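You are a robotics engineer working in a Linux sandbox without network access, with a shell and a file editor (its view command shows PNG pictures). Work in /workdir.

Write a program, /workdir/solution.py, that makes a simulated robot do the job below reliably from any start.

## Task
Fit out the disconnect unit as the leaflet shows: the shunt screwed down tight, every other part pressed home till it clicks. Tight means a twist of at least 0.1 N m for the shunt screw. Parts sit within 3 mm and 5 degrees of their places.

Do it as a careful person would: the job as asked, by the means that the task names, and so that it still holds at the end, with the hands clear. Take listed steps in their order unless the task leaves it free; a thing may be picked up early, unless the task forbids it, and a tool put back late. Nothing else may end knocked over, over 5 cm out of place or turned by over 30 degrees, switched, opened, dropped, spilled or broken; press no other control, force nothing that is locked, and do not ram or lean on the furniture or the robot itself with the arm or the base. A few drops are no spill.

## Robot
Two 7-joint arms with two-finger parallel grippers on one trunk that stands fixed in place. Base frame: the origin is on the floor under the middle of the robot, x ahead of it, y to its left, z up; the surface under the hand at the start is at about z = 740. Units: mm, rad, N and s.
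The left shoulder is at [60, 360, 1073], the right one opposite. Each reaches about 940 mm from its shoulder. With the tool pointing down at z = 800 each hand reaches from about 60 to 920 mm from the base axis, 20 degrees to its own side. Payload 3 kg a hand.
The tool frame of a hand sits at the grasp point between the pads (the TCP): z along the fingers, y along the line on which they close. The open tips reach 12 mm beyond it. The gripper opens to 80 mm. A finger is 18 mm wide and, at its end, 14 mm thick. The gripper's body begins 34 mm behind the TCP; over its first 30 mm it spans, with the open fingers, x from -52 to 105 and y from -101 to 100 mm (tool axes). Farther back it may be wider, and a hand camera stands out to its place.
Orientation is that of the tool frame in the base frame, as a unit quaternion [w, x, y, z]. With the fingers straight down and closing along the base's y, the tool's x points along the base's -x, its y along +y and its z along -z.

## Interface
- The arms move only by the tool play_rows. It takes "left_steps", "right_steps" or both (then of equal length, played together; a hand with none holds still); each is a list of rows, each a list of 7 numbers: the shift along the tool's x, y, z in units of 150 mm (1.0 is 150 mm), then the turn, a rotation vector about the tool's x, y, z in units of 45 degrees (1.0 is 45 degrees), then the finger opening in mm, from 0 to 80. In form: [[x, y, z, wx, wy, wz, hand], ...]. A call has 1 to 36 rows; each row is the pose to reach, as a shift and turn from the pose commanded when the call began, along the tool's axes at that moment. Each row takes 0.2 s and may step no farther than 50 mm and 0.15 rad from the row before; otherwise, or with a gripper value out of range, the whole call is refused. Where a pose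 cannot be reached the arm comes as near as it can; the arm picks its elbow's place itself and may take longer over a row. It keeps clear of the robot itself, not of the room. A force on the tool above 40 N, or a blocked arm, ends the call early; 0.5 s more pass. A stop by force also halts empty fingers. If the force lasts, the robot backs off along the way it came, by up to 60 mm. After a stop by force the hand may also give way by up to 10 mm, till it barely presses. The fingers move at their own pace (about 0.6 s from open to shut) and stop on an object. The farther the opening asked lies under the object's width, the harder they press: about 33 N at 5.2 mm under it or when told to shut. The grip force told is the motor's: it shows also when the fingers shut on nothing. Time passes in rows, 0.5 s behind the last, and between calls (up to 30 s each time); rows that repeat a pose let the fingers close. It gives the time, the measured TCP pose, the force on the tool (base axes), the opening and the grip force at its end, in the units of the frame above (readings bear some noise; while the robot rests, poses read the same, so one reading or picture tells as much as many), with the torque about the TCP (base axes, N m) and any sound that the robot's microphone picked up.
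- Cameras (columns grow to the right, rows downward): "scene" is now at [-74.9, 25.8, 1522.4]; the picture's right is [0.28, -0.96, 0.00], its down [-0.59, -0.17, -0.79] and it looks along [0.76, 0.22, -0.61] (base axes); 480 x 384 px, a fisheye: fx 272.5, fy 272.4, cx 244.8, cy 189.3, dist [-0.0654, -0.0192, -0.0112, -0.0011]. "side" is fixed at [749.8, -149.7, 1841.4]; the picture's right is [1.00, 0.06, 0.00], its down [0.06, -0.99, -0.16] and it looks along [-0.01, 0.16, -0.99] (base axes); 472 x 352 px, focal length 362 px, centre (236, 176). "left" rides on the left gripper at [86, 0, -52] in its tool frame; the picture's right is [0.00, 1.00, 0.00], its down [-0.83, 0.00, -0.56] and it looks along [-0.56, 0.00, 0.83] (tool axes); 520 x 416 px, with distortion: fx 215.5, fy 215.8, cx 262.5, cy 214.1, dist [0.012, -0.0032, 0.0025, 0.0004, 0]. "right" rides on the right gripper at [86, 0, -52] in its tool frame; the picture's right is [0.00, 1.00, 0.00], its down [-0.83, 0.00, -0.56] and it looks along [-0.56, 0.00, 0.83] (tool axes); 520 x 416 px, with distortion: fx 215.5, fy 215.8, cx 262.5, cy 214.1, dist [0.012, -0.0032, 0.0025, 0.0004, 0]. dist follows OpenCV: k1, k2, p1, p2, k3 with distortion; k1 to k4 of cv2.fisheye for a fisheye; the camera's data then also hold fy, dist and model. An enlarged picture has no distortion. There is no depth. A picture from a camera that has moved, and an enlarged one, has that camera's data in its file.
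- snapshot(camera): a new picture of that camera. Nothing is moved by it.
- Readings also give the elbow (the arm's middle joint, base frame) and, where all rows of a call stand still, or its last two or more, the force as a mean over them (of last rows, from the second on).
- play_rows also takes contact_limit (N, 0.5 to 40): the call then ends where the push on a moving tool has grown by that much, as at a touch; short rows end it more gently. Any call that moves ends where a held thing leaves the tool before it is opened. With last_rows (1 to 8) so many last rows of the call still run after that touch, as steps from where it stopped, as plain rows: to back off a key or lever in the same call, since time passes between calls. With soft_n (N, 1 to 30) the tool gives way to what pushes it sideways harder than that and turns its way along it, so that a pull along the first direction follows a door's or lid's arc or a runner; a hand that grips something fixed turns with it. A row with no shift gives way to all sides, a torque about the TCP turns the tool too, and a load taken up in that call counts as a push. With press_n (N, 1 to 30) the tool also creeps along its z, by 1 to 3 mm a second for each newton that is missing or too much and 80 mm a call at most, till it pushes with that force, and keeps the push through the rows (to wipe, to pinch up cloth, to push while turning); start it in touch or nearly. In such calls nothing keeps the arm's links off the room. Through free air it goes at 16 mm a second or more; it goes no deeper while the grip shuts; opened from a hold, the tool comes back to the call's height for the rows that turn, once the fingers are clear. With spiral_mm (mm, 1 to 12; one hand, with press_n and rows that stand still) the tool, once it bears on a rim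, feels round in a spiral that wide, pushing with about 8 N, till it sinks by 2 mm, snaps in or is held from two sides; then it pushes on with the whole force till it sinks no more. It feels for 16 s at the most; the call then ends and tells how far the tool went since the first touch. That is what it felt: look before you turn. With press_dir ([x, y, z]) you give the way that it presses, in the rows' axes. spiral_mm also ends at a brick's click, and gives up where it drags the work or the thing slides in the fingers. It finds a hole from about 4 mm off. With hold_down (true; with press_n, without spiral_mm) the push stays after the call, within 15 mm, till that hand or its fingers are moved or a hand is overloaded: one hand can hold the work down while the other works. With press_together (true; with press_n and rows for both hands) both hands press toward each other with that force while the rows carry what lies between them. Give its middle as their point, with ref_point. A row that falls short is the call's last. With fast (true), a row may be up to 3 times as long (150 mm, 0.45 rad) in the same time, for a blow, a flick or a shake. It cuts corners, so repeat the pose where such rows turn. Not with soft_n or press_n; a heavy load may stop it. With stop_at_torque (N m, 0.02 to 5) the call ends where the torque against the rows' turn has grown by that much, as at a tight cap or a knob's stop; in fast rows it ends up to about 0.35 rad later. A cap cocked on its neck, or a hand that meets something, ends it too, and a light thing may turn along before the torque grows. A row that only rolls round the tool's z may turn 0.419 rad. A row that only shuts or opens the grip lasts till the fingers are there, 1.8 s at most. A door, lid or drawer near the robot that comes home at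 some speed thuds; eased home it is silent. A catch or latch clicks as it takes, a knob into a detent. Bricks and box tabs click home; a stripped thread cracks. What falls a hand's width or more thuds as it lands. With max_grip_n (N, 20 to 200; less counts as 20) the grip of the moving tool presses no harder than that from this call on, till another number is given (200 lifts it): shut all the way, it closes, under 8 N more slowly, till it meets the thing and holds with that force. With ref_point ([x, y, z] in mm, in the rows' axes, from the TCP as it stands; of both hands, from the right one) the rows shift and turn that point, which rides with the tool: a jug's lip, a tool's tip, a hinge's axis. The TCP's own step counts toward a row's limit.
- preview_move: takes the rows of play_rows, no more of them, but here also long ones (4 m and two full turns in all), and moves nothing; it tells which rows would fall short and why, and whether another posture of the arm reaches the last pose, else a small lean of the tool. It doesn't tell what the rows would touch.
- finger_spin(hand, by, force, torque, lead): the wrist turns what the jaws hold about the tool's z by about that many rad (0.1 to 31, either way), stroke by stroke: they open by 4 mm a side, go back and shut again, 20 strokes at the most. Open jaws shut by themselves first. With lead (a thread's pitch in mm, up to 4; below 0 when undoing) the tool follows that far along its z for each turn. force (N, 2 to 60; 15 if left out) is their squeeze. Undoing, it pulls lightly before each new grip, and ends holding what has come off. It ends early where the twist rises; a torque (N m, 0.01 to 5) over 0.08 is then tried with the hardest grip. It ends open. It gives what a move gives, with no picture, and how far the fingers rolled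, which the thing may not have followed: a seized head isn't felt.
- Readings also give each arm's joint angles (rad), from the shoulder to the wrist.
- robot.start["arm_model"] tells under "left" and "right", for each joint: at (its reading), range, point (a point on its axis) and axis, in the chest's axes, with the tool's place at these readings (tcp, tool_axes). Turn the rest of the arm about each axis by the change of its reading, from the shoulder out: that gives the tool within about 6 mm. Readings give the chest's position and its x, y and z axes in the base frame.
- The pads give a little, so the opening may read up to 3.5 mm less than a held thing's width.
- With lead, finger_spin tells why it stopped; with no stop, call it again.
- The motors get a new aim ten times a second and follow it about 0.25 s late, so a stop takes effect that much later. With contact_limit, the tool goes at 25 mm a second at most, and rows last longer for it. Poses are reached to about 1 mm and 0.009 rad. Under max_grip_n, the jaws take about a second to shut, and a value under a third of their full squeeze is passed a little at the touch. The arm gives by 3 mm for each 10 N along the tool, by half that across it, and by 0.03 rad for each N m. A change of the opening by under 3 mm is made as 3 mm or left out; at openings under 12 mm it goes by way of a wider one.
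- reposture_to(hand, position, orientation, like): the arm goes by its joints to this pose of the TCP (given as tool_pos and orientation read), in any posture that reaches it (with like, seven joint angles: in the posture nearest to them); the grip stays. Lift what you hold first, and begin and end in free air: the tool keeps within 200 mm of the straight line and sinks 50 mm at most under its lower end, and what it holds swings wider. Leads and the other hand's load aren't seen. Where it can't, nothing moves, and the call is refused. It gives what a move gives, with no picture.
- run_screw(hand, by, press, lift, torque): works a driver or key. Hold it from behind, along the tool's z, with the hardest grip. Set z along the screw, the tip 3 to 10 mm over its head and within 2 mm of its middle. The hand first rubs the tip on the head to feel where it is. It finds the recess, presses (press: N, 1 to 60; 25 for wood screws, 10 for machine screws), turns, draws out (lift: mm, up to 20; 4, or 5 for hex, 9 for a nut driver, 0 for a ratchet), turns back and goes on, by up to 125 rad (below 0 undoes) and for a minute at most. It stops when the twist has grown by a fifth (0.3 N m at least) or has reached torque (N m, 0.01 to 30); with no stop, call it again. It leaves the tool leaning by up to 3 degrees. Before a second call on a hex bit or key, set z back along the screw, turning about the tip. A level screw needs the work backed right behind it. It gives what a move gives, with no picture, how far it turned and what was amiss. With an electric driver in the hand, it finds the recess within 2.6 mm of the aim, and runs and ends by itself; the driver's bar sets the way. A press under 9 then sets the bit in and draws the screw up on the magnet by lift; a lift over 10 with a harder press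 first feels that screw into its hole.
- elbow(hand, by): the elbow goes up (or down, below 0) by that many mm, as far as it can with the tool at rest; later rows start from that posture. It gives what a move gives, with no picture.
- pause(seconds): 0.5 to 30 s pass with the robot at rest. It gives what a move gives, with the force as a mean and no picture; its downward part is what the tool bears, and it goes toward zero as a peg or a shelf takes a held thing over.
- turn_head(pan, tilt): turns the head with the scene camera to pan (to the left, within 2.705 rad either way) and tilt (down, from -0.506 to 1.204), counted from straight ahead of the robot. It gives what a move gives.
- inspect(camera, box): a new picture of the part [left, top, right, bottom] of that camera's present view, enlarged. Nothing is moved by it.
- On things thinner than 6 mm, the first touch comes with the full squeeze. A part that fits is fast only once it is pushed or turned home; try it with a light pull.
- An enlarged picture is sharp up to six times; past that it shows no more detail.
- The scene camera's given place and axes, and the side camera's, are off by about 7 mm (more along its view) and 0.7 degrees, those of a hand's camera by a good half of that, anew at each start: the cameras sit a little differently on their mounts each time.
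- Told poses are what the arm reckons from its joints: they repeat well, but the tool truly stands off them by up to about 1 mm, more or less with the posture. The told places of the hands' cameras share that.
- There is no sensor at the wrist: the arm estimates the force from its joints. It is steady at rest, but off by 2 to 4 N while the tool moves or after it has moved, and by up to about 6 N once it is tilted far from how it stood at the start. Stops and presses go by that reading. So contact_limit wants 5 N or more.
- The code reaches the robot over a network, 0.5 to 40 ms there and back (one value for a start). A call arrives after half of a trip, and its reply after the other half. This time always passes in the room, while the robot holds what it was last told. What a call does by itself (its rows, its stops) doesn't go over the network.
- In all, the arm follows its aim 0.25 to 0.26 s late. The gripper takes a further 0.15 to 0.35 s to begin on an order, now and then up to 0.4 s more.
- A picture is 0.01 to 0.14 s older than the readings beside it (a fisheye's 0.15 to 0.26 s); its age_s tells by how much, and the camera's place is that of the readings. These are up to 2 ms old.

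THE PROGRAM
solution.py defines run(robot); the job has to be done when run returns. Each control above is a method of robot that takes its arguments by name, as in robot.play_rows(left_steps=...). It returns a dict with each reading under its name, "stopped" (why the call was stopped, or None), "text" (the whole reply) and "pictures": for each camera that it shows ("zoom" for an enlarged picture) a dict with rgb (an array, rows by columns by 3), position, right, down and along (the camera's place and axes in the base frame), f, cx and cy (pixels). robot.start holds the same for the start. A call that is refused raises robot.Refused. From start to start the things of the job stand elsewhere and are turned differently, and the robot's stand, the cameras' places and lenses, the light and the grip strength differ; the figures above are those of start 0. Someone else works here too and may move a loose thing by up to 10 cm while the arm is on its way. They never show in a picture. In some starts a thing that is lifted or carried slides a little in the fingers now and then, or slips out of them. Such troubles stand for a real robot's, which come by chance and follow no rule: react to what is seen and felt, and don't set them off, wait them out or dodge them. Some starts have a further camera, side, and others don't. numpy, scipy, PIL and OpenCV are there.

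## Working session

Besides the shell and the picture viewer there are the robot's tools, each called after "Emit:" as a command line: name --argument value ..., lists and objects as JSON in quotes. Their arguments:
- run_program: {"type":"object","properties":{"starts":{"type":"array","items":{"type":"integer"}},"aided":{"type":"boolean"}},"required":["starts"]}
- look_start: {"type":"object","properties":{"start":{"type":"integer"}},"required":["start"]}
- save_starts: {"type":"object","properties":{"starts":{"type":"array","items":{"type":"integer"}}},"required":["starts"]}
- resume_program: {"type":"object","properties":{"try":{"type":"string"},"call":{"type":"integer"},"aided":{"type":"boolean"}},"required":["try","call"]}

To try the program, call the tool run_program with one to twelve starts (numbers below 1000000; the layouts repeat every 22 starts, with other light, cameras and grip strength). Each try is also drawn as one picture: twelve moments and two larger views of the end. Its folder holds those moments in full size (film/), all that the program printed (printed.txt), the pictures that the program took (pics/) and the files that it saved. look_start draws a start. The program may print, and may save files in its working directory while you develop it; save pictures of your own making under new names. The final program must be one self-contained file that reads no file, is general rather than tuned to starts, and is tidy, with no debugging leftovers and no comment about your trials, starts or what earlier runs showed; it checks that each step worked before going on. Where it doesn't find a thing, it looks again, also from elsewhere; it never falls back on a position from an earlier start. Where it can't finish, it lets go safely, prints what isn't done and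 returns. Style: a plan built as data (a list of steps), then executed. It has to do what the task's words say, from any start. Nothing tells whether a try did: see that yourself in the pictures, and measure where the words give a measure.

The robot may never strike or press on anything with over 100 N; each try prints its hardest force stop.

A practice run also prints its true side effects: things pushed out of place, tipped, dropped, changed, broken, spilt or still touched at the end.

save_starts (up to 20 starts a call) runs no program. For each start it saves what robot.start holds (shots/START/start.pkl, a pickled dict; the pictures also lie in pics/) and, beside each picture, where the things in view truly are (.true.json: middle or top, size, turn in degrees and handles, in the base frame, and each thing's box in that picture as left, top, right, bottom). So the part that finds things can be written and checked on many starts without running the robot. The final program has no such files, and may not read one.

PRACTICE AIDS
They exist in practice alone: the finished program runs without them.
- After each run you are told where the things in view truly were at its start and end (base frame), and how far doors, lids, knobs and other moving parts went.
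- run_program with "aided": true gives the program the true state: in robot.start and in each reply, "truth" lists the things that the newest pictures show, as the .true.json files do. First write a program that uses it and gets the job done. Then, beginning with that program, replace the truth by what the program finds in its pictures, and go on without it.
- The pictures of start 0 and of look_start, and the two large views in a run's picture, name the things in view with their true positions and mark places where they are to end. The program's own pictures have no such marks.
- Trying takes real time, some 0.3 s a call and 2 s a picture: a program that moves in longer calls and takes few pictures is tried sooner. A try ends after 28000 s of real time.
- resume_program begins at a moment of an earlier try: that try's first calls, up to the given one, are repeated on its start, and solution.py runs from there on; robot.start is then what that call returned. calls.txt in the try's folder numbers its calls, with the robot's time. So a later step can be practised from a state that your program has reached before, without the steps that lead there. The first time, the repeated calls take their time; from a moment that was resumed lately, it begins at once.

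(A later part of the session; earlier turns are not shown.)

```bash
cd /workdir && cat src/0_head.py src/1_things.py
```

```text
"""Fits out the disconnect unit as its leaflet shows.

Things are found by fitting their outlines to the hand cameras' pictures. The job is the list PLAN at the end.
Units: mm, degrees, N. A pose is a 4 x 4 matrix.
"""
import functools
import itertools
import re
from collections import namedtuple
from dataclasses import dataclass

import cv2
import numpy as np
from numpy.linalg import inv, norm
from scipy.optimize import least_squares
from scipy.spatial.transform import Rotation


class Trouble(Exception):
    """A step cannot be finished."""


# ---------------------------------------------------------------- poses

def shift(x=0.0, y=0.0, z=0.0):
    pose = np.eye(4)
    pose[:3, 3] = x, y, z
    return pose


def turn(x=0.0, y=0.0, z=0.0):
    """The turn by this rotation vector."""
    pose = np.eye(4)
    pose[:3, :3] = cv2.Rodrigues(np.radians([x, y, z], dtype=float))[0]
    return pose


def offset(six):
    return shift(*six[:3]) @ turn(*six[3:6])


def difference(a, b):
    """The shift and turn that lead from pose a to pose b, in the axes of a."""
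    step = inv(a) @ b
    return np.r_[step[:3, 3], Rotation.from_matrix(step[:3, :3]).as_rotvec(degrees=True)]


def carry(pose, points):
    return np.asarray(points, float) @ pose[:3, :3].T + pose[:3, 3]


def raised(pose, by):
    return shift(z=by) @ pose


def distance(a, b):
    return norm(a[:3, 3] - b[:3, 3])


def heading(pose):
    """How far the pose's y axis is turned about the vertical."""
    return np.degrees(np.arctan2(-pose[0, 1], pose[1, 1]))


def wrap(angle, middle=0.0):
    return (angle - middle + 180) % 360 - 180 + middle


def pointing(yaw, tilt):
    """Fingers down, turned by yaw, then tilted about their closing line so that the camera rises."""
    return turn(z=yaw) @ turn(y=180 + tilt)


# ---------------------------------------------------------------- what the things look like

# How a colour differs from its surroundings, in red, green and blue.
TINTS = {"dark": (-1, -1, -1), "white": (1, 1, 1), "orange": (1, -0.2, -0.8), "red": (1, -1, 0), "blue": (-1, 0, 1),
         "yellow": (0.5, 0.5, -1), "copper": (1, -0.8, -0.2), "brown": (1, -1, -0.3), "window": (-1, 0.2, 0.8)}
# The least and greatest hue (degrees) and saturation that a colour may show.
HUES = {"orange": (8, 44, 0.5, 1), "red": (-25, 12, 0.45, 1), "blue": (195, 245, 0.4, 1),
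        "yellow": (28, 68, 0.35, 1), "copper": (2, 42, 0.3, 1), "brown": (2, 50, 0.25, 1),
        "white": (-60, 300, 0, 0.25)}

# A convex piece of a thing. One with no colour only hides other pieces and is in the hand's way.
Solid = namedtuple("Solid", "colour corners")


def ring(width, depth, radius):
    if not radius:
        return np.array([[width, depth], [-width, depth], [-width, -depth], [width, -depth]]) / 2
    angles = (np.arange(4)[:, None] + np.linspace(0, 1, 5)).ravel() * np.pi / 2
    signs = np.repeat([[1, 1], [-1, 1], [-1, -1], [1, -1]], 5, axis=0)
    return signs * (np.array([width, depth]) / 2 - 0.999 * radius) + 0.999 * radius * np.c_[np.cos(angles), np.sin(angles)]


def block(colour, x, y, width, depth, low, high, radius=0.0, bevel=0.0):
    """An upright block; radius rounds its upright edges, bevel those of its top."""
    layers = [(low, 0.0), (high - bevel, 0.0), (high - 0.29 * bevel, 0.29 * bevel), (high, bevel)]
    rings = [(ring(width - 2 * less, depth - 2 * less, radius - less) + (x, y), z) for z, less in dict.fromkeys(layers)]
    return Solid(colour, np.vstack([np.c_[points, np.full(len(points), z)] for points, z in rings]))


def mark(colour, x, y, width, depth, z, radius=0.0):
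    return block(colour, x, y, width, depth, z, z, radius)


def roll(colour, start, end, diameter):
    """A cylinder along x."""
    return Solid(colour, block(colour, 0, 0, diameter, diameter, start, end, diameter / 2).corners[:, [2, 0, 1]])


def relay_socket(colour, x, y):
    slots = [(0, 8, 6.7, 1.7), (0, -8, 1.7, 6.7), (8, 0, 1.7, 6.7), (-8, 0, 1.7, 6.7)]
    return [block(colour, x, y, 31.2, 31.2, 36, 48, 2.5)] + [mark("dark", x + a, y + b, w, d, 48) for a, b, w, d in slots]


def blade_socket(colour, x, y):
    return [block(colour, x, y, 13.3, 34.2, 36, 47, 2)] + [mark("dark", x, y + b, 1.7, 8.5, 47) for b in (-7.3, 7.3)]


def relay(colour):
    return [block(colour, 0, 0, 27.6, 27.6, 2.8, 24.6, 1.8, 1.4), mark("dark", 0, -10.5, 15.8, 2.9, 24.6),
            block(None, 0, 0, 28, 28, 0, 2.8)]


def blade_fuse(colour):
    return [block(colour, 0, 0, 9.2, 29.4, 16.2, 18.6, 0.7), block(colour, 0, 0, 8.4, 27, 0, 16.2, 1)]


# Where the jaws may take a thing: the hand's yaw, the width between the jaws, and the middle of the pads.
Grip = namedtuple("Grip", "yaw width point")


def grips(height, along_x=None, along_y=None, x=0.0):
    """The grips that close along a thing's x and y, given its widths there; the narrower one comes first."""
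    both = [Grip(yaw, width, (x, 0, height)) for yaw, width in ((90, along_x), (0, along_y)) if width]
    return tuple(sorted(both, key=lambda grip: grip.width))


@dataclass
class Kind:
    """A kind of thing. Its frame has z up, with the origin under its middle, on the face that it rests on."""
    solids: list
    colour: str             # a colour that it shows ...
    spot: tuple             # ... at this point
    rest: float = 0.0       # height of the origin over the bench, where it is laid out
    symmetry: int = 180     # the least turn about z after which it looks the same
    foot: float = 0.0       # how far its pins reach under the origin
    sunk: float = 14.0      # how far it has to rise to come clear of what it is laid out on
    skirt: float = 0.0      # how far it comes down round what it covers
    grips: tuple = ()       # the better ones first
    side: str = "right"     # the hand that takes it
    rolls: tuple = (0,)     # turns about its x after which it looks the same
    rests: tuple = ()       # its poses on the unit at which it can be put aside
    shiny: bool = False     # whether it mirrors what is around it
    clear: bool = False     # whether it can be seen through
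    stand: tuple = ()       # the solids of what it is laid out on


TRAY = (block(None, 0, 0, 70, 56, -18, 0),)
KINDS = {
    "unit": Kind(
        relay_socket("orange", -88, 30) + relay_socket("white", -42, 30)
        + blade_socket("red", -92, -28) + blade_socket("blue", -62, -28)
        + [mark("white", 25, 37, 56, 17, 45.4, 2), block(None, 25, 37, 56, 17, 36, 45.3)]
        + [mark("dark", 25 + a, 37, 3.2, 3.2, 45.4, 1.6) for a in (-17, 17)]
        + [block("white", 5, -37, 80.2, 26.2, 36, 51.3, 2), block("orange", 84, 0, 32.1, 54.1, 36, 75.3, 3),
           block("white", 10, 0, 62, 21.8, 36, 40.6, 1), block(None, 0, 0, 226, 116, 6, 36),
           block(None, 0, 0, 276, 140, 0, 6), block(None, 0, 0, 268, 24, 6, 32)]
        + [block(None, 10 + a, 0, 16, 22, 40.6, 57) for a in (-23, 23)],
        "blue", (-62, -28, 47), symmetry=360),
    "shunt": Kind(
        [block("copper", 0, 0, 71.9, 17.9, 0, 6.6, 0.5), block("dark", 0, 0, 18, 17.6, 6.6, 18.4)]
        + [block("copper", a, 0, 4, 17.9, 6.6, 18.6, 0.3) for a in (-11, 11)],
        "copper", (18, 0, 6.6), grips=grips(17, along_x=26) + grips(15, along_y=18)
        + tuple(Grip(yaw, 32, (0, 0, 18)) for yaw in (55, 125, 40, 140, 70, 110, 25, 155))),
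    "screw": Kind(
        [block("yellow", 0, 0, 10.8, 10.8, 0, 4, 5.4, 1.3), block("yellow", 0, 0, 5.8, 5.8, -11.6, 0, 2.9)],
        "yellow", (0, 0, 4), rest=26, symmetry=1, foot=12, grips=grips(4.5, along_y=11), shiny=True,
        stand=(block(None, 0, 0, 60, 60, -26, -8),)),
    "cartridge fuse": Kind(
        [roll("white", -13.5, -4, 13.8), roll("white", 4, 13.5, 13.8), roll(None, -25.5, -14, 14), roll(None, 14, 25.5, 14)],
        "white", (9, 0, 7), rest=31, foot=7, grips=grips(3, along_y=14), rolls=(0, -8, 8, -16, 16),
        stand=(block(None, 0, 0, 80, 56, -31, -13), block(None, -18, 0, 7, 26, -13, -1), block(None, 18, 0, 7, 26, -13, -1))),
    "resistor": Kind(
        [block("yellow", 0, 0, 50, 14.4, 0.3, 14.3, 1, 1)],
        "yellow", (0, 0, 14), rest=18, foot=8, grips=grips(11, along_x=50) + grips(11, along_y=14), side="left",
        rests=(shift(-63, -28, 46.7),), stand=TRAY),
    "white relay": Kind(relay("white"), "white", (10, 0, 24.6), rest=18, symmetry=360, foot=11,
                        grips=grips(16, 28, 28), side="left", stand=TRAY),
    "orange relay": Kind(relay("orange"), "orange", (10, 0, 24.6), rest=18, symmetry=360, foot=11,
                         grips=grips(16, 28, 28), side="left", stand=TRAY),
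    "blue fuse": Kind(blade_fuse("blue"), "blue", (0, 0, 18.6), rest=18, foot=10,
                      grips=grips(13, 9, 29), side="left", stand=TRAY),
    "red fuse": Kind(blade_fuse("red"), "red", (0, 0, 18.6), rest=18, foot=10,
                     grips=grips(13, 9, 29), side="left", stand=TRAY),
    "cover": Kind(
        [block("dark", -4.3, 0, 55.2, 13.6, 48.6, 70, 3, 3), mark("orange", 84, 0, 40.6, 62.6, 48.5, 2),
         mark("window", 84, 0, 25.4, 47.4, 48.3, 1), mark("yellow", -70.4, -48, 60.2, 12.2, 48.8),
         block(None, 0, 0, 230, 120, 0, 48)],
        "yellow", (-70, -48, 49), symmetry=360, grips=grips(62, 56, 14, x=-4.3)
        + tuple(Grip(yaw, 57, (-4.3, 0, 62)) for yaw in (78, 102, 66, 114)), side="left", skirt=46, clear=True),
    "service plug": Kind(
        [block("orange", 0, 0, 34, 56, 0, 10.7, 4, 1.3), block("orange", 0, 0, 13, 46.2, 10.7, 30.2, 3, 3)],
        "orange", (0, 0, 30), rest=26.8, foot=23, sunk=25, grips=grips(23, 13, 46),
        stand=(block(None, 0, 0, 60, 56, -27, -9),)),
    "driver": Kind(
        [block("orange", 0, 0, 42, 42, 116.9, 219.5, 6.7, 6), mark("dark", 0, 0, 9.9, 2.2, 219.5),
         mark("dark", 0, 0, 2.2, 9.9, 219.5), block(None, 0, 0, 32, 32, 88, 116.7), block(None, 0, 0, 6.4, 6.4, 0, 88)],
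        "orange", (0, 0, 219), rest=6, symmetry=90, sunk=66, grips=grips(203, along_y=42)),
    "block": Kind(
        [block("brown", 0, 0, 105, 70, 0, 70), mark("dark", 0, 0, 9, 9, 70, 4.5)], "brown", (25, 0, 70)),
}


def kind_of(name):
    return KINDS[name.rstrip(" 12")]


def hand_boxes(opening):
    """Five steps of each finger, then the body, its knob, the wrist and the camera, as opposite corners in the tool frame."""
    finger = np.array([[[-9, 0, -6], [9, 14.4, 10.5]], [[-9, 8, -10], [9, 16.4, -6]], [[-9.5, 10, -15], [9.5, 19, -10]],
                       [[-10, 12, -21], [10, 22.5, -15]], [[-11, 14, -34], [11, 29, -21]]])
    finger[:, :, 1] += opening / 2
    return np.vstack([finger, np.sort(finger * [1, -1, 1], axis=1),
                      [[[-26, -102, -48], [26, 102, -34]], [[-32, -102, -100], [32, 102, -48]],
                       [[-52, -15, -68], [-26, 15, -34]], [[-60, -60, -270], [60, 60, -100]],
                       [[26, -16, -80], [105, 16, -34]]]])


def finger_solids(opening):
    """The pads and their backings, as the hand's camera sees them."""
    pad = block("dark", 0, 4.55, 18, 8.9, -5.15, 9.3).corners
    backing = block("white", 9, 11.55, 0, 5, -6.1, 9.45).corners
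    return [Solid(colour, (corners + [0, opening / 2, 0]) * [1, sign, 1])
            for sign in (1, -1) for colour, corners in (("dark", pad), ("white", backing))]


def boxes_of(solids):
    return np.array([[solid.corners.min(0), solid.corners.max(0)] for solid in solids])
```

```bash
cd /workdir && cat src/2_vision.py
```

```text
# ---------------------------------------------------------------- seeing

# Points on a thing's outline: in its frame, in the picture, their outward normals there, and their tints.
Outline = namedtuple("Outline", "points pixels normals tints")
# Solids to be fitted to a picture, the (pose, boxes) of things that may hide them, and whether edges of any tint count.
Sight = namedtuple("Sight", "picture solids screens any_tint", defaults=[False])


class Picture:
    """An enlarged picture, with the tool's pose and the jaws' opening at the time."""

    def __init__(self, data, arm):
        self.image = cv2.GaussianBlur(data["rgb"].astype(np.float32), (0, 0), 0.8)
        self.focal, self.centre = data["f"], np.array([data["cx"], data["cy"]])
        self.tool, self.opening, self.arm = arm.pose, arm.opening, arm

    @property
    def camera(self):
        return self.tool @ self.arm.mount

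    def pixels(self, points):
        """Where points of the camera's frame appear."""
        return self.focal * points[..., :2] / points[..., 2:] + self.centre

    def shows(self, pixels, margin=5):
        return ((pixels > margin) & (pixels < np.array(self.image.shape[1::-1]) - margin)).all(-1)

    def scale(self, point):
        """Pixels for each mm at a point of the base frame."""
        return self.focal / max(carry(inv(self.camera), point)[2], 30)

    def mask(self, colour):
        hue, saturation, value = cv2.split(cv2.cvtColor(self.image / 255, cv2.COLOR_RGB2HSV))
        hue = wrap(hue, 120)
        low, high, pale, deep = HUES[colour]
        bright = np.median(value) * (1.05 if colour == "white" else 0.35)
        return (hue >= low) & (hue <= high) & (saturation >= pale) & (saturation <= deep) & (value > min(bright, 0.85))


def camera_pose(data):
    pose = shift(*data["position"])
    pose[:3, :3] = Rotation.from_matrix(np.c_[data["right"], data["down"], data["along"]]).as_matrix()
    return pose


def ray_entries(eye, points, boxes):
    """For each ray from the eye through a point, and each box: where it enters (1 is at the point), or infinity."""
    ways = points - eye
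    ways = np.where(abs(ways) < 1e-9, 1e-9, ways)[:, None]
    a, b = (boxes[:, 0] - eye) / ways, (boxes[:, 1] - eye) / ways
    first, last = np.minimum(a, b).max(2), np.maximum(a, b).min(2)
    return np.where((first < last) & (last > 0), first, np.inf)


def outline(sight, view, spacing=5.0, margin=5):
    """The visible outline of the solids, to within margin of the picture's rim; view is their pose in the camera's frame."""
    picture, pieces = sight.picture, []
    for index, solid in enumerate(sight.solids):
        ahead = carry(view, solid.corners)
        if solid.colour is None or ahead[:, 2].min() < 5:
            continue
        flat = picture.pixels(ahead)
        start = cv2.convexHull(flat.astype(np.float32), returnPoints=False)[:, 0]
        end = np.roll(start, -1)
        sides = flat[end] - flat[start]
        lengths = norm(sides, axis=1) + 1e-9
        count = int(np.clip(lengths.sum() / spacing, 10, 400))
        along = (np.arange(count) + 0.5) / count * lengths.sum()
        k = np.searchsorted(np.cumsum(lengths), along)
        left = ((np.cumsum(lengths)[k] - along) / lengths[k])[:, None]
        pieces.append(np.c_[solid.corners[start[k]] * left + solid.corners[end[k]] * (1 - left),
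                            sides[k, ::-1] * [1, -1] / lengths[k, None],
                            np.tile(TINTS[solid.colour] / norm(TINTS[solid.colour]), (count, 1)), np.full(count, index)])
    table = np.vstack(pieces + [np.zeros((0, 9))])
    table = table[picture.shows(picture.pixels(carry(view, table[:, :3])), margin)]
    ahead, normals, owner = carry(view, table[:, :3]), table[:, 3:5], table[:, 8].astype(int)
    boxes = boxes_of(sight.solids)
    bulky = (boxes[:, 1] - boxes[:, 0]).min(1) > 0
    colours = np.array([str(solid.colour) for solid in sight.solids])
    others = bulky & (owner[:, None] != np.arange(len(boxes)))
    alike = others & bulky[owner, None] & (colours[owner, None] == colours)
    hidden, back = np.zeros(len(table), bool), inv(view)
    for aside in (-2.0, 2.5):
        beside = ahead + np.c_[normals * aside * ahead[:, 2:] / picture.focal, np.zeros(len(table))]
        entries = ray_entries(back[:3, 3], carry(back, beside), boxes)
        hidden |= (others & (entries < 1 - 1.2 / ahead[:, 2:])).any(1) | (aside > 0) & (alike & np.isfinite(entries)).any(1)
        for pose, screen in sight.screens:
            into = inv(pose) @ picture.camera
            hidden |= (ray_entries(into[:3, 3], carry(into, beside), screen) < 1).any(1)
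    return Outline(table[~hidden, :3], picture.pixels(ahead[~hidden]), normals[~hidden], table[~hidden, 5:8])


def find_edges(sight, line, reach):
    """The edge of the right tint within reach (pixels) of each point of an outline, and how distinct it is (0 to 1)."""
    steps = np.arange(-reach - 1, reach + 1.01, 0.5)
    profile = 0.0
    for aside in (-1.2, 0.0, 1.2):
        at = (line.pixels + aside * line.normals[:, ::-1] * [1, -1])[:, None] + steps[:, None] * line.normals[:, None]
        profile = profile + cv2.remap(sight.picture.image, at.astype(np.float32), None, cv2.INTER_LINEAR,
                                      borderMode=cv2.BORDER_REPLICATE) / 3
    slope = profile[:, :-2] - profile[:, 2:]
    slope = norm(slope, axis=2) if sight.any_tint else (slope * line.tints[:, None]).sum(2)
    before, here, after = slope[:, :-2], slope[:, 1:-1], slope[:, 2:]
    merit = np.where((here >= before) & (here >= after), here * np.exp(-0.5 * (steps[2:-2] / reach) ** 2), -1.0)
    best = np.arange(len(merit)), merit.argmax(1)
    bend = np.minimum(before[best] - 2 * here[best] + after[best], -1e-6)
    found = steps[2:-2][best[1]] + 0.25 * np.clip((before[best] - after[best]) / bend, -2, 2)
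    return line.pixels + found[:, None] * line.normals, np.clip((here[best] - 2) / 5, 0, 1) * (merit[best] > 0)


def fit(sights, views, spread, reaches=(3, 2, 1.2, 0.7, 0.5), start=None):
    """Adjusts some numbers, expected within spread of zero, till the outlines lie on the pictures' edges.

    views(numbers) gives each sight's pose in its camera's frame. Edges are sought within each of the reaches (mm) in turn.
    Returns the numbers and the share of the outlines that was seen.
    """
    spread = np.maximum(spread, 1e-4)
    numbers, share = np.zeros(len(spread)) if start is None else np.array(start, float), 0.0
    for reach in reaches:
        seen = []
        for index, (sight, view) in enumerate(zip(sights, views(numbers))):
            line = outline(sight, view)
            if len(line.points):
                scale = sight.picture.focal / np.median(carry(view, line.points)[:, 2])
                seen.append((index, line, scale, *find_edges(sight, line, max(2.0, reach * scale))))
        if sum(len(line.points) for _, line, *_ in seen) < 10:
            return numbers, 0.0

        def misses(values):
            poses = views(values)
            return np.concatenate([((sights[k].picture.pixels(carry(poses[k], line.points)) - edges) * line.normals).sum(1)
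                                   / scale for k, line, scale, edges, _ in seen])

        distinct = np.concatenate([weights for *_, weights in seen])
        grain = np.concatenate([np.full(len(weights), 1 / scale) for _, _, scale, _, weights in seen])
        miss = misses(numbers)
        slopes = np.array([misses(numbers + 0.01 * unit) - miss for unit in np.eye(len(numbers))]).T / 0.01
        change = np.zeros(len(numbers))
        for _ in range(6):
            weight = distinct / (1 + ((miss + slopes @ change) / np.maximum(0.3 * reach, 0.5 * grain)) ** 2) / (0.3 + grain) ** 2
            change = np.linalg.solve(slopes.T @ (slopes * weight[:, None]) + np.diag(spread ** -2.0),
                                     -slopes.T @ (weight * miss) - numbers / spread ** 2)
        numbers = numbers + change
        share = np.mean(distinct * (abs(miss + slopes @ change) < 0.3 + 0.7 * grain))
    return numbers, share


def fit_pose(sights, guess, spread, reaches=(3, 2, 1.2, 0.7, 0.5), about=None):
    """The pose near the guess that suits the pictures best; spread is in the axes of about, or else of the guess."""
    about = guess if about is None else about
    backs, rest = [inv(sight.picture.camera) @ about for sight in sights], inv(about) @ guess
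    numbers, share = fit(sights, lambda six: [back @ offset(six) @ rest for back in backs], spread, reaches)
    return about @ offset(numbers) @ rest, share


class Contrast:
    """Tells how well an outline, moved about in a picture, meets edges there within about blur pixels."""

    def __init__(self, picture, blur):
        smooth = cv2.GaussianBlur(picture.image, (0, 0), blur)
        level = smooth.max(2, keepdims=True) + 30
        self.slopes = np.stack([np.gradient(smooth, axis=axis) * blur / level for axis in (1, 0)], 2)
        self.picture = picture

    def rate(self, line, moves):
        if len(line.points) < 8:
            return np.zeros(len(moves))
        every = slice(None, None, 1 + len(line.points) // 150)
        at = line.pixels[every] + moves[:, None]
        inside = self.picture.shows(at, 1)
        at = np.rint(at * inside[..., None]).astype(int)
        wanted = -line.normals[every, :, None] * line.tints[every, None, :]
        return (np.tanh(np.einsum("mpac,pac->mp", self.slopes[at[..., 1], at[..., 0]], wanted) / 0.06) * inside).mean(1)


def align(sight, guess, radius):
    """The guess, shifted across the line of sight by up to radius (mm) to where its outline meets most edges."""
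    picture = sight.picture
    view = inv(picture.camera) @ guess
    line = outline(sight, view, 3)
    if len(line.points) < 8:
        return guess
    scale = picture.focal / np.median(carry(view, line.points)[:, 2])
    grid = np.mgrid[-12:13, -12:13].reshape(2, -1).T * radius / 12
    rates = Contrast(picture, max(1.0, scale * radius / 10)).rate(line, grid * scale)
    best = grid[(rates * (1 - 0.15 * (norm(grid, axis=1) / radius) ** 2)).argmax()]
    return shift(*picture.camera[:3, :2] @ best) @ guess


def search(picture, kind, attitudes, allowed, keep=6):
    """The likeliest poses of a thing in a picture, best first.

    attitudes: its possible poses when it is at x = y = 0, before a turn about the vertical. allowed tests places (n x 2).
    """
    sight, camera, found = Sight(picture, kind.solids, []), picture.camera, []
    back = inv(camera)
    rows, columns = np.nonzero(picture.mask(kind.colour))
    rays = np.c_[(np.c_[columns, rows] - picture.centre) / picture.focal, np.ones(len(rows))] @ camera[:3, :3].T
    in_tool = inv(picture.tool)
    behind_hand = ray_entries(carry(in_tool, camera[:3, 3]), carry(in_tool, camera[:3, 3] + rays), hand_boxes(picture.opening)[:-1])
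    rays, contrast = rays[(rays[:, 2] < -0.3) & np.isinf(behind_hand).all(1)], None
    for attitude in attitudes:
        spot = carry(attitude, kind.spot)
        seeds = np.unique(np.rint((camera[:3, 3] + rays * (spot[2] - camera[2, 3]) / rays[:, 2:])[:, :2] / 2), axis=0) * 2
        seeds = seeds[allowed(seeds)]
        radius = max(norm(carry(attitude, solid.corners)[:, :2], axis=1).max() for solid in kind.solids if solid.colour)
        upright = attitude[2, 2] > 0.99
        yaws = np.arange(0, kind.symmetry if upright else 360, min(10, np.degrees(3.5 / radius)))
        tiles = np.unique(seeds // 50, axis=0, return_inverse=True)[1].ravel()
        for tile in range(tiles.max() + 1 if len(seeds) else 0):
            places = np.c_[seeds[tiles == tile], np.full((tiles == tile).sum(), spot[2])]
            middle = places.mean(0)
            contrast = contrast or Contrast(picture, max(1.0, 1.3 * picture.scale(middle)))
            moves = picture.pixels(carry(back, places)) - picture.pixels(carry(back, middle))
            for yaw in yaws if len(places) > 3 else ():
                about_spot = turn(z=yaw) @ shift(*-spot) @ attitude
                rates = contrast.rate(outline(sight, back @ shift(*middle) @ about_spot, 3, -999), moves)
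                found.append((rates.max(), shift(*places[rates.argmax()]) @ about_spot))
    best = []
    for rate, pose in sorted(found, key=lambda entry: -entry[0]):
        if len(best) < keep and rate > 0.2 and all(distance(pose, other) > 8 or kind.symmetry > 1
                                                   and norm(difference(other, pose)[3:]) > 25 for other in best):
            best.append(pose)
    return best
```

```bash
cd /workdir && cat src/3_arm.py
```

```text
# ---------------------------------------------------------------- moving

PAD_DEPTH = 2.0         # from the tool point to the middle of the pads
LONGEST_STRETCH = 704   # from shoulder to wrist, a little short of a straight arm
SPREAD = 0.2            # how far the tool strays outward for each mm that the arm gives under a downward press


def surface_points(boxes, spacing):
    points = []
    for low, high in boxes:
        grid = np.stack(np.meshgrid(*[np.linspace(a, b, int((b - a) / spacing) + 2) for a, b in zip(low, high)]), -1)
        points.append(grid[((grid == low) | (grid == high)).any(-1)])
    return np.vstack(points)


@functools.cache
def hand_points(opening):
    """Points on the fingers and on the rest of the hand, in the tool frame."""
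    boxes = hand_boxes(opening)
    return surface_points(boxes[:10], 5), surface_points(boxes[10:], 12)


def clearance(points, columns):
    """The least gap between the points and things standing on the bench, given as (pose, boxes)."""
    least = np.inf
    for pose, boxes in columns:
        if pose[2, 2] < 0.9:
            corners = carry(pose, surface_points(boxes, 1e3))
            pose, boxes = np.eye(4), np.array([[corners.min(0), corners.max(0)]])
        local = carry(inv(pose), points)
        near = ((local < boxes[:, 1].max(0) + 40) & (local > boxes[:, 0].min(0) - [40, 40, np.inf])).all(1)
        if near.any():
            local = local[near, None]
            outside = np.maximum(local - boxes[:, 1], boxes[:, 0] - [0, 0, np.inf] - local)
            least = min(least, (norm(np.maximum(outside, 0), axis=2) + np.minimum(outside.max(2), 0)).min())
    return min(least, 40.0)


class Arm:
    """One arm with its gripper and camera."""

    def __init__(self, robot, side):
        self.robot, self.side, self.sign = robot, side, 1 if side == "left" else -1
        self.read(robot.start)
        self.aim, self.jaws = self.pose, self.opening
        self.lens = robot.start["pictures"][side]
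        self.told_mount = self.mount = inv(self.pose) @ camera_pose(self.lens)
        self.shoulder = (np.array(robot.start["chest position"])
                         + np.array(robot.start["arm_model"][side]["point"][0]) @ np.array(robot.start["chest axes"]))
        self.held = None    # the name of what the jaws hold ...
        self.hold = None    # ... and its pose in the tool frame
        self.clicks = 0     # how many have been heard

    def read(self, reply):
        w, x, y, z = reply[self.side + "_orientation"]
        self.pose = shift(*reply[self.side + "_tool_pos"])
        self.pose[:3, :3] = Rotation.from_quat([x, y, z, w]).as_matrix()
        self.force, self.opening = np.array(reply[self.side + "_wrist_force"]), reply[self.side + "_opening"]
        self.reply = reply
        return reply

    def yaw(self, pose):
        """The heading of a pose, counted within the range that the wrist can turn through."""
        return wrap(heading(pose), -70 * self.sign)

    def slack(self, pose):
        """How far a pose lies inside what the arm can reach: mm of stretch or degrees of wrist turn, whichever is less."""
        flange = carry(pose, [0, 0, -207]) - self.shoulder
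        along = flange @ pose[:3, 2]
        stretch = np.hypot(along, np.sqrt(flange @ flange - along ** 2) - 88)
        twist = self.sign * (np.degrees(np.arctan2(flange[1], flange[0])) - self.yaw(pose))
        return min(LONGEST_STRETCH - stretch, 2 * (204 - twist), 2 * (twist + 110))

    def between(self, start, goal, step):
        """Evenly spaced poses up to the goal, at most step mm and 7.5 degrees apart."""
        yaws = self.yaw(start), self.yaw(goal)
        first = turn(z=-yaws[0]) @ shift(*-start[:3, 3]) @ start
        lean = difference(first, turn(z=-yaws[1]) @ shift(*-goal[:3, 3]) @ goal)[3:]
        count = int(max(distance(start, goal) / step, (abs(yaws[1] - yaws[0]) + norm(lean)) / 7.5)) + 1
        return [shift(*(start[:3, 3] + part * (goal - start)[:3, 3])) @ turn(z=yaws[0] + part * (yaws[1] - yaws[0]))
                @ first @ turn(*lean * part) for part in np.arange(1, count + 1) / count]

    def play(self, poses, **options):
        """Plays the poses as rows. Returns whether it got through them without a stop."""
        while poses:
            steps = [difference(self.aim, pose) for pose in poses[:36]]
            steps = list(itertools.takewhile(lambda step: norm(step[3:]) < 160, steps))
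            rows = [[*map(float, step / [150, 150, 150, 45, 45, 45]), float(self.jaws)] for step in steps]
            self.read(self.robot.play_rows(**{self.side + "_steps": rows}, **options))
            self.clicks += len(re.findall("snap|click", str(self.reply.get("heard"))))
            if self.reply["stopped"]:
                self.aim = self.pose
                return False
            self.aim, poses = poses[len(rows) - 1], poses[len(rows):]
        return True

    def move(self, *goals, step=30.0):
        """Moves through free air, in straight lines."""
        poses = [self.aim]
        for goal in goals:
            poses += self.between(poses[-1], goal, step)
        if not self.play(poses[1:]):
            raise Trouble(f"the {self.side} arm was stopped: {self.reply['stopped']}")
        for _ in range(2):
            miss = difference(self.pose, goals[-1])
            if norm(miss[:3]) < 1.6 and norm(miss[3:]) < 0.8:
                return
            self.aim = self.pose
            self.play(self.between(self.aim, goals[-1], step))
        if distance(self.pose, goals[-1]) > 3:
            self.aim = self.pose
            raise Trouble(f"the {self.side} arm fell short of its goal")

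    def settle(self, goal):
        """Moves to the goal and makes up for what the joints lag behind."""
        self.move(goal, step=12)
        for _ in range(3):
            miss = carry(goal, self.hold[:3, 3]) - carry(self.pose, self.hold[:3, 3])
            if norm(miss[:2]) > 0.35:
                self.play([shift(*0.7 * miss[:2]) @ self.aim])

    def set_jaws(self, opening):
        self.jaws = float(np.clip(opening, 0, 80))
        self.play([self.aim] * 2)

    def feel_to(self, goal, force=7.0):
        """Moves slowly toward the goal till something is touched. Returns whether it got there."""
        return self.play(self.between(self.aim, goal, 4), contact_limit=force)

    def press(self, force, seconds, **options):
        """Presses down. The arm spreads under the load, so the press leans toward the shoulder to come out straight."""
        inward = (self.shoulder - self.aim[:3, 3])[:2]
        way = np.r_[SPREAD * inward / norm(inward), -1] @ self.aim[:3, :3]
        self.play([self.aim] * int(5 * seconds), press_n=force, press_dir=(way / norm(way)).tolist(), **options)
        self.aim = self.pose

    def look(self, points=None, margin=8.0):
        """A picture enlarged on these points of the base frame, or the whole view."""
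        size = np.array(self.lens["rgb"].shape[1::-1], float)
        low, high = np.zeros(2), size
        if points is not None:
            ahead = carry(inv(self.pose @ self.mount), np.reshape(points, (-1, 3)))
            depth = np.maximum(ahead[:, 2:], 20)
            pixels = self.lens["f"] * ahead[:, :2] / depth + (self.lens["cx"], self.lens["cy"])
            pad = self.lens["f"] * margin / depth + 3
            low, high = np.clip((pixels - pad).min(0), 0, size), np.clip((pixels + pad).max(0), 0, size)
            half = size * np.clip(((high - low) / size).max(), 1 / 6, 1) / 2
            middle = np.clip((low + high) / 2, half, size - half)
            low, high = middle - half, middle + half
        reply = self.robot.inspect(camera=self.side, box=[int(round(edge)) for edge in (*low, *high)])
        return Picture(reply["pictures"]["zoom"], self)

    def facing(self, point, away, yaw, tilt):
        """The tool's pose at which its camera looks at the point from so far away."""
        attitude = pointing(yaw, tilt)
        return shift(*(np.array(point) - carry(attitude @ self.mount, [0, 0, away]))) @ attitude
```

```bash
cd /workdir && cat src/4_bench.py
```

```text
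# ---------------------------------------------------------------- the bench

BENCH_TOP = 740.0
# Where a hand's camera looks for things: the point (y counts to the hand's own side), its distance, yaw and tilt.
LOOKOUTS = [((700, 230), 370, 180, 38), ((880, 380), 480, 180, 72), ((800, 60), 340, 180, 34), ((760, 400), 350, 150, 34),
            ((720, 200), 400, 0, 0), ((600, 100), 340, 90, 20), ((600, 400), 340, 90, 20)]
ON_BENCH = [4, 4, 0.6, 0.2, 0.2, 4]     # how far a thing that stands upright may be from where it is thought to be
HOVER = 45.0                            # how high over a thing the hand stops to look at it
TAKE_GAP, LEAVE_GAP = 9.0, 4.0          # how much wider than a thing the jaws are when they come and go

# A way to hold a thing: its pose in the tool frame, and its width between the jaws.
Grasp = namedtuple("Grasp", "hold width")


class Bench:
    """What is known about the things on the bench, and the arms' ways among them."""

    def __init__(self, robot):
        self.robot = robot
        self.arms = {side: Arm(robot, side) for side in ("left", "right")}
        self.poses = {}     # the things that stand somewhere
        self.stands = {}    # the trays and the block that they were laid out on, as (pose, boxes)

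    def columns(self, but=None):
        top = np.array([[[400, -900, 0], [1200, 900, BENCH_TOP]]])
        return ([(np.eye(4), top), *self.stands.values()]
                + [(pose, boxes_of(kind_of(name).solids)) for name, pose in self.poses.items() if name != but])

    def note(self, name, pose):
        self.poses[name], kind = pose, kind_of(name)
        if kind.stand and abs(pose[2, 3] - BENCH_TOP - kind.rest) < 2.5 and pose[2, 2] > 0.99:
            self.stands[name] = pose, boxes_of(kind.stand)

    def forget(self, name):
        self.poses.pop(name, None)

    def holder(self, name):
        return next((arm for arm in self.arms.values() if arm.held == name), None)

    def sight(self, picture, name):
        """A thing in a picture, with all that may hide it."""
        arm, screens = picture.arm, [(picture.tool, hand_boxes(picture.opening)[:-1])]
        others = {**self.poses, **({arm.held: picture.tool @ arm.hold} if arm.held else {})}
        for other, pose in others.items():
            kind = kind_of(other)
            if other != name and (name != "unit" or distance(pose, self.poses.get(name, pose)) < 250) and other != "unit":
                screens.append((pose, boxes_of([solid for solid in kind.solids if solid.colour or not kind.clear])))
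        return Sight(picture, kind_of(name).solids, screens, kind_of(name).shiny)

    # ---- ways

    def gap(self, arm, pose, columns):
        """How far the hand and what it holds stay from the columns."""
        points = [surface_points(hand_boxes(arm.jaws), 16)]
        if arm.held:
            kind = kind_of(arm.held)
            points.append(carry(arm.hold, surface_points(boxes_of(kind.solids) - [[0, 0, kind.foot], [0, 0, 0]], 16)))
        return clearance(carry(pose, np.vstack(points)), columns)

    def travel(self, arm, goal):
        """Takes the hand to the goal, over whatever stands between and within the arm's reach."""
        start, columns = arm.aim, self.columns()
        needed = min(20, self.gap(arm, start, columns) - 1, self.gap(arm, goal, columns) - 1)
        lowest_slack = min(0, arm.slack(start), arm.slack(goal)) - 6

        def drawn_in(pose, height, pull):
            inward = (arm.shoulder - pose[:3, 3])[:2]
            return shift(*inward * pull / norm(inward), max(0, BENCH_TOP + height - pose[2, 3])) @ pose

        ways = sorted(itertools.product((0, 140, 190, 240, 290, 340, 400, 460), (0, 40, 80, 140, 220)), key=sum)
        for height, pull in ways:
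            stops = [start, drawn_in(start, height, 0), drawn_in(start, height, pull), drawn_in(goal, height, pull),
                     drawn_in(goal, height, 0), goal]
            for route in (stops, stops[:1] + stops[2:4] + stops[5:]):
                route = [start] + [b for a, b in zip(route, route[1:]) if not np.allclose(a, b)]
                poses = [pose for a, b in zip(route, route[1:]) for pose in arm.between(a, b, 20)]
                if (all(arm.slack(pose) >= lowest_slack for pose in poses)
                        and all(self.gap(arm, pose, columns) >= needed for pose in poses)):
                    return arm.move(*route[1:], goal)
        raise Trouble(f"the {arm.side} arm finds no free way")

    def park(self, arm):
        goal = shift(440, 420 * arm.sign, 1090) @ pointing(-90 * arm.sign, 0)
        if distance(arm.pose, goal) > 5:
            self.travel(arm, goal)

    def use(self, side):
        """The arm of that side, with the other one out of its way."""
        self.park(self.arms["left" if side == "right" else "right"])
        return self.arms[side]

    def view(self, arm, point, away=150.0):
        """Takes the camera to where it looks at the point, turning the hand as little as may be."""
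        columns, yaw = self.columns(), arm.yaw(arm.aim)
        choices = [(abs(turned - yaw) / 30 + abs(tilt - 20) / 10 + more / 15, arm.facing(point, away + more, turned, tilt))
                   for turned in (yaw, *np.arange(0, 200, 30) * -arm.sign) for tilt in range(-20, 60, 10) for more in (0, 60, 150)]
        for _, pose in sorted(choices, key=lambda choice: choice[0]):
            if arm.slack(pose) > 5 and self.gap(arm, pose, columns) > 25:
                return self.travel(arm, pose)
        raise Trouble(f"the {arm.side} camera cannot get a view")

    # ---- finding

    def close_look(self, arm, name, pose, margin=8.0):
        corners = np.vstack([solid.corners for solid in kind_of(name).solids if solid.colour])
        return arm.look(carry(pose, corners), margin)

    def measure(self, arm, name, guess, spread=ON_BENCH, radius=6.0):
        """The thing's pose from where the camera is now, or None if it isn't seen near the guess."""
        sight = self.sight(self.close_look(arm, name, guess, radius + 3), name)
        near = align(sight, guess, radius)
        eye = sight.picture.camera[:3, 3]
        near[:3, 3] = eye + (near[:3, 3] - eye) * (guess[2, 3] - eye[2]) / (near[2, 3] - eye[2])
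        pose, share = fit_pose([sight], near, spread)
        return pose if share > 0.6 else None

    def spot(self, arm, picture, name):
        """Looks for a thing all over a picture and checks the likeliest places in enlarged ones. Returns whether it is found."""
        kind = kind_of(name)
        taken = [(pose, boxes_of(kind_of(other).solids)) for other, pose in self.poses.items() if other != name]

        def free(places):
            free = (abs(places - (760, 0)) < (290, 620)).all(1)
            for pose, boxes in taken:
                local = carry(inv(pose), np.c_[places, np.full(len(places), pose[2, 3])])[:, None, :2]
                free &= ~((local > boxes[:, 0, :2]) & (local < boxes[:, 1, :2])).all(2).any(1)
            return free

        best, least = None, 0.68
        for guess in search(picture, kind, [shift(z=BENCH_TOP + kind.rest)], free):
            sight = Sight(self.close_look(arm, name, guess, 14), kind.solids, [])
            whole = len(outline(sight, inv(sight.picture.camera) @ guess, margin=-999).points)
            pose, share = fit_pose([sight], guess, [5, 5, 2, 0.3, 0.3, 6], (4, 3, 2, 1.2, 0.8))
            share *= len(outline(sight, inv(sight.picture.camera) @ pose).points) / max(whole, 1)
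            if share > least:
                best, least = pose, share
            if least > 0.85:
                break
        if best is not None:
            self.note(name, shift(*best[:2, 3], BENCH_TOP + kind.rest) @ turn(z=heading(best)))
        return best is not None

    def find(self, arm, names):
        """Looks for the things from one lookout after another. Returns those that it did not find."""
        for name in names:
            self.poses.pop(name, None)
        for (x, y), away, yaw, tilt in LOOKOUTS:
            if names:
                arm.jaws = arm.jaws if arm.held else 80.0
                self.travel(arm, arm.facing((x, y * arm.sign, BENCH_TOP), away, -yaw * arm.sign, tilt))
                picture = arm.look()
                names = [name for name in names if not self.spot(arm, picture, name)]
        return names

    def locate(self, name):
        """Where the thing is; both hands look for it if that isn't known."""
        for side in sorted(self.arms, key=lambda side: side != kind_of(name).side):
            if name not in self.poses:
                self.find(self.use(side), [name])
        if name not in self.poses:
            raise Trouble(f"the {name} is not to be found")
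        return self.poses[name]

    def calibrate(self, arm):
        """Works out how the camera sits on the hand: its turn from three views of the unit, its place from the fingers."""
        unit, sights, seen = self.poses["unit"], [], []
        for yaw, tilt, opening in ((180, 30, 30), (90, -15, 55), (0, -12, 76)):
            arm.jaws, columns = float(opening), self.columns()
            views = (arm.facing(carry(unit, (0, 0, 45)), away, -yaw * arm.sign, tilt) for away in range(170, 400, 30))
            self.travel(arm, next(pose for pose in views if self.gap(arm, pose, columns) > 25))
            sights.append(self.sight(arm.look(), "unit"))
            pose, _ = fit_pose(sights[-1:], align(sights[-1], unit, 24), [15, 15, 15, 1, 1, 2], (5, 4, 3, 2, 1.2, 0.7))
            seen.append(inv(sights[-1].picture.camera) @ pose)
        pictures = [sight.picture for sight in sights]

        def unit_views(numbers):
            return [inv(picture.tool @ arm.told_mount @ offset(numbers)) @ unit @ offset(numbers[6:]) for picture in pictures]

        spread, corners = np.array([4, 4, 6, 0.6, 0.6, 0.6, 8, 8, 1, 0.1, 0.1, 3]), [[-80, -30, 47], [-80, 30, 47], [80, 0, 60]]
        start = least_squares(lambda numbers: np.r_[numbers / spread, np.ravel(
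            [carry(a, corners) - carry(b, corners) for a, b in zip(unit_views(numbers), seen)])], np.zeros(12)).x
        numbers, share = fit(sights, unit_views, spread, (2, 1.2, 0.7, 0.5), start)
        mount = arm.told_mount @ offset(numbers)
        fingers = [Sight(picture, finger_solids(picture.opening), []) for picture in pictures]
        finer, finger_share = fit(fingers, lambda six: [inv(mount @ offset(six))] * 3, [1, 1, 1, 0.02, 0.02, 0.05], (2, 1.2, 0.8, 0.5))
        if share < 0.6 or finger_share < 0.4:
            raise Trouble(f"the {arm.side} camera does not show the unit and the fingers where they should be")
        arm.mount, self.poses["unit"] = mount @ offset(finer), unit @ offset(numbers[6:])
        log("calibrated", arm.side, numbers, share, finer, finger_share)  # DEV

    # ---- grasps

    def awkwardness(self, arm, tool, opening, columns):
        """How badly a pose of the hand suits the arm's reach and the room among the columns; infinite if not at all."""
        slack = min(arm.slack(tool), arm.slack(raised(tool, HOVER)))
        if slack < -8:
            return np.inf
        fingers, body = (clearance(carry(tool, points), columns) for points in hand_points(opening))
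        if fingers < -0.5 or body < 3:
            return np.inf
        return (max(0, 12 - slack) / 8 + max(0, -slack) + 3 * max(0, 2 - fingers) + max(0, 14 - body) / 2
                + 20 * abs(tool[2, 1]) + abs(arm.yaw(tool) + 120 * arm.sign) / 900)

    def best_turn(self, arm, name, place, tool, opening):
        """Of the poses that look like this place of a thing, the best for a tool pose in its frame: (awkwardness, pose)."""
        kind = kind_of(name)
        columns = self.columns(but=name) + [(place, boxes_of(kind.solids))]
        alike = [place @ turn(z=angle) @ turn(x=roll) for angle in range(0, 360, max(kind.symmetry, 15)) for roll in kind.rolls]
        return min(((self.awkwardness(arm, pose @ tool, opening, columns), pose) for pose in alike), key=lambda pair: pair[0])

    def choose_grasp(self, arm, name, pose, seat=None):
        """The best way to take a thing at this pose, and on to the seat if one is given; None if there is none."""
        kind = kind_of(name)
        choices = [(min(2 * rank, 5) + abs(tilt) / 9 + higher / 2, grip.width,
                    shift(*grip.point) @ shift(z=higher) @ pointing(grip.yaw + flip, tilt) @ shift(z=-PAD_DEPTH))
                   for rank, grip in enumerate(kind.grips) for flip in (0, 180)[:1 + (kind.symmetry > 180)]
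                   for tilt in range(-57, 58, 3) for higher in (0, 2, 4)]
        best, least = None, np.inf
        for cost, width, tool in sorted(choices, key=lambda choice: choice[0]):
            if cost < least:
                more, here = self.best_turn(arm, name, pose, tool, width + TAKE_GAP)
                cost += more
                if cost < least and seat is not None:
                    cost += self.best_turn(arm, name, seat, tool, width + LEAVE_GAP)[0]
                if cost < least:
                    best, least = Grasp(inv(here @ tool) @ pose, width), cost
        return best

    def free_places(self, arm, name):
        """Places on the bench, on this arm's side, where the thing would stand clear of all else."""
        kind, columns = kind_of(name), self.columns(but=name)[1:]
        points = surface_points(boxes_of(kind.solids), 15)
        places = (shift(x, y * arm.sign, BENCH_TOP + kind.foot) @ turn(z=yaw)
                  for y in (280, 360, 440, 200, 520) for x in (740, 680, 800) for yaw in (90, 0, 45, 135))
        return (place for place in places if clearance(carry(place, points), columns) > 25)
```

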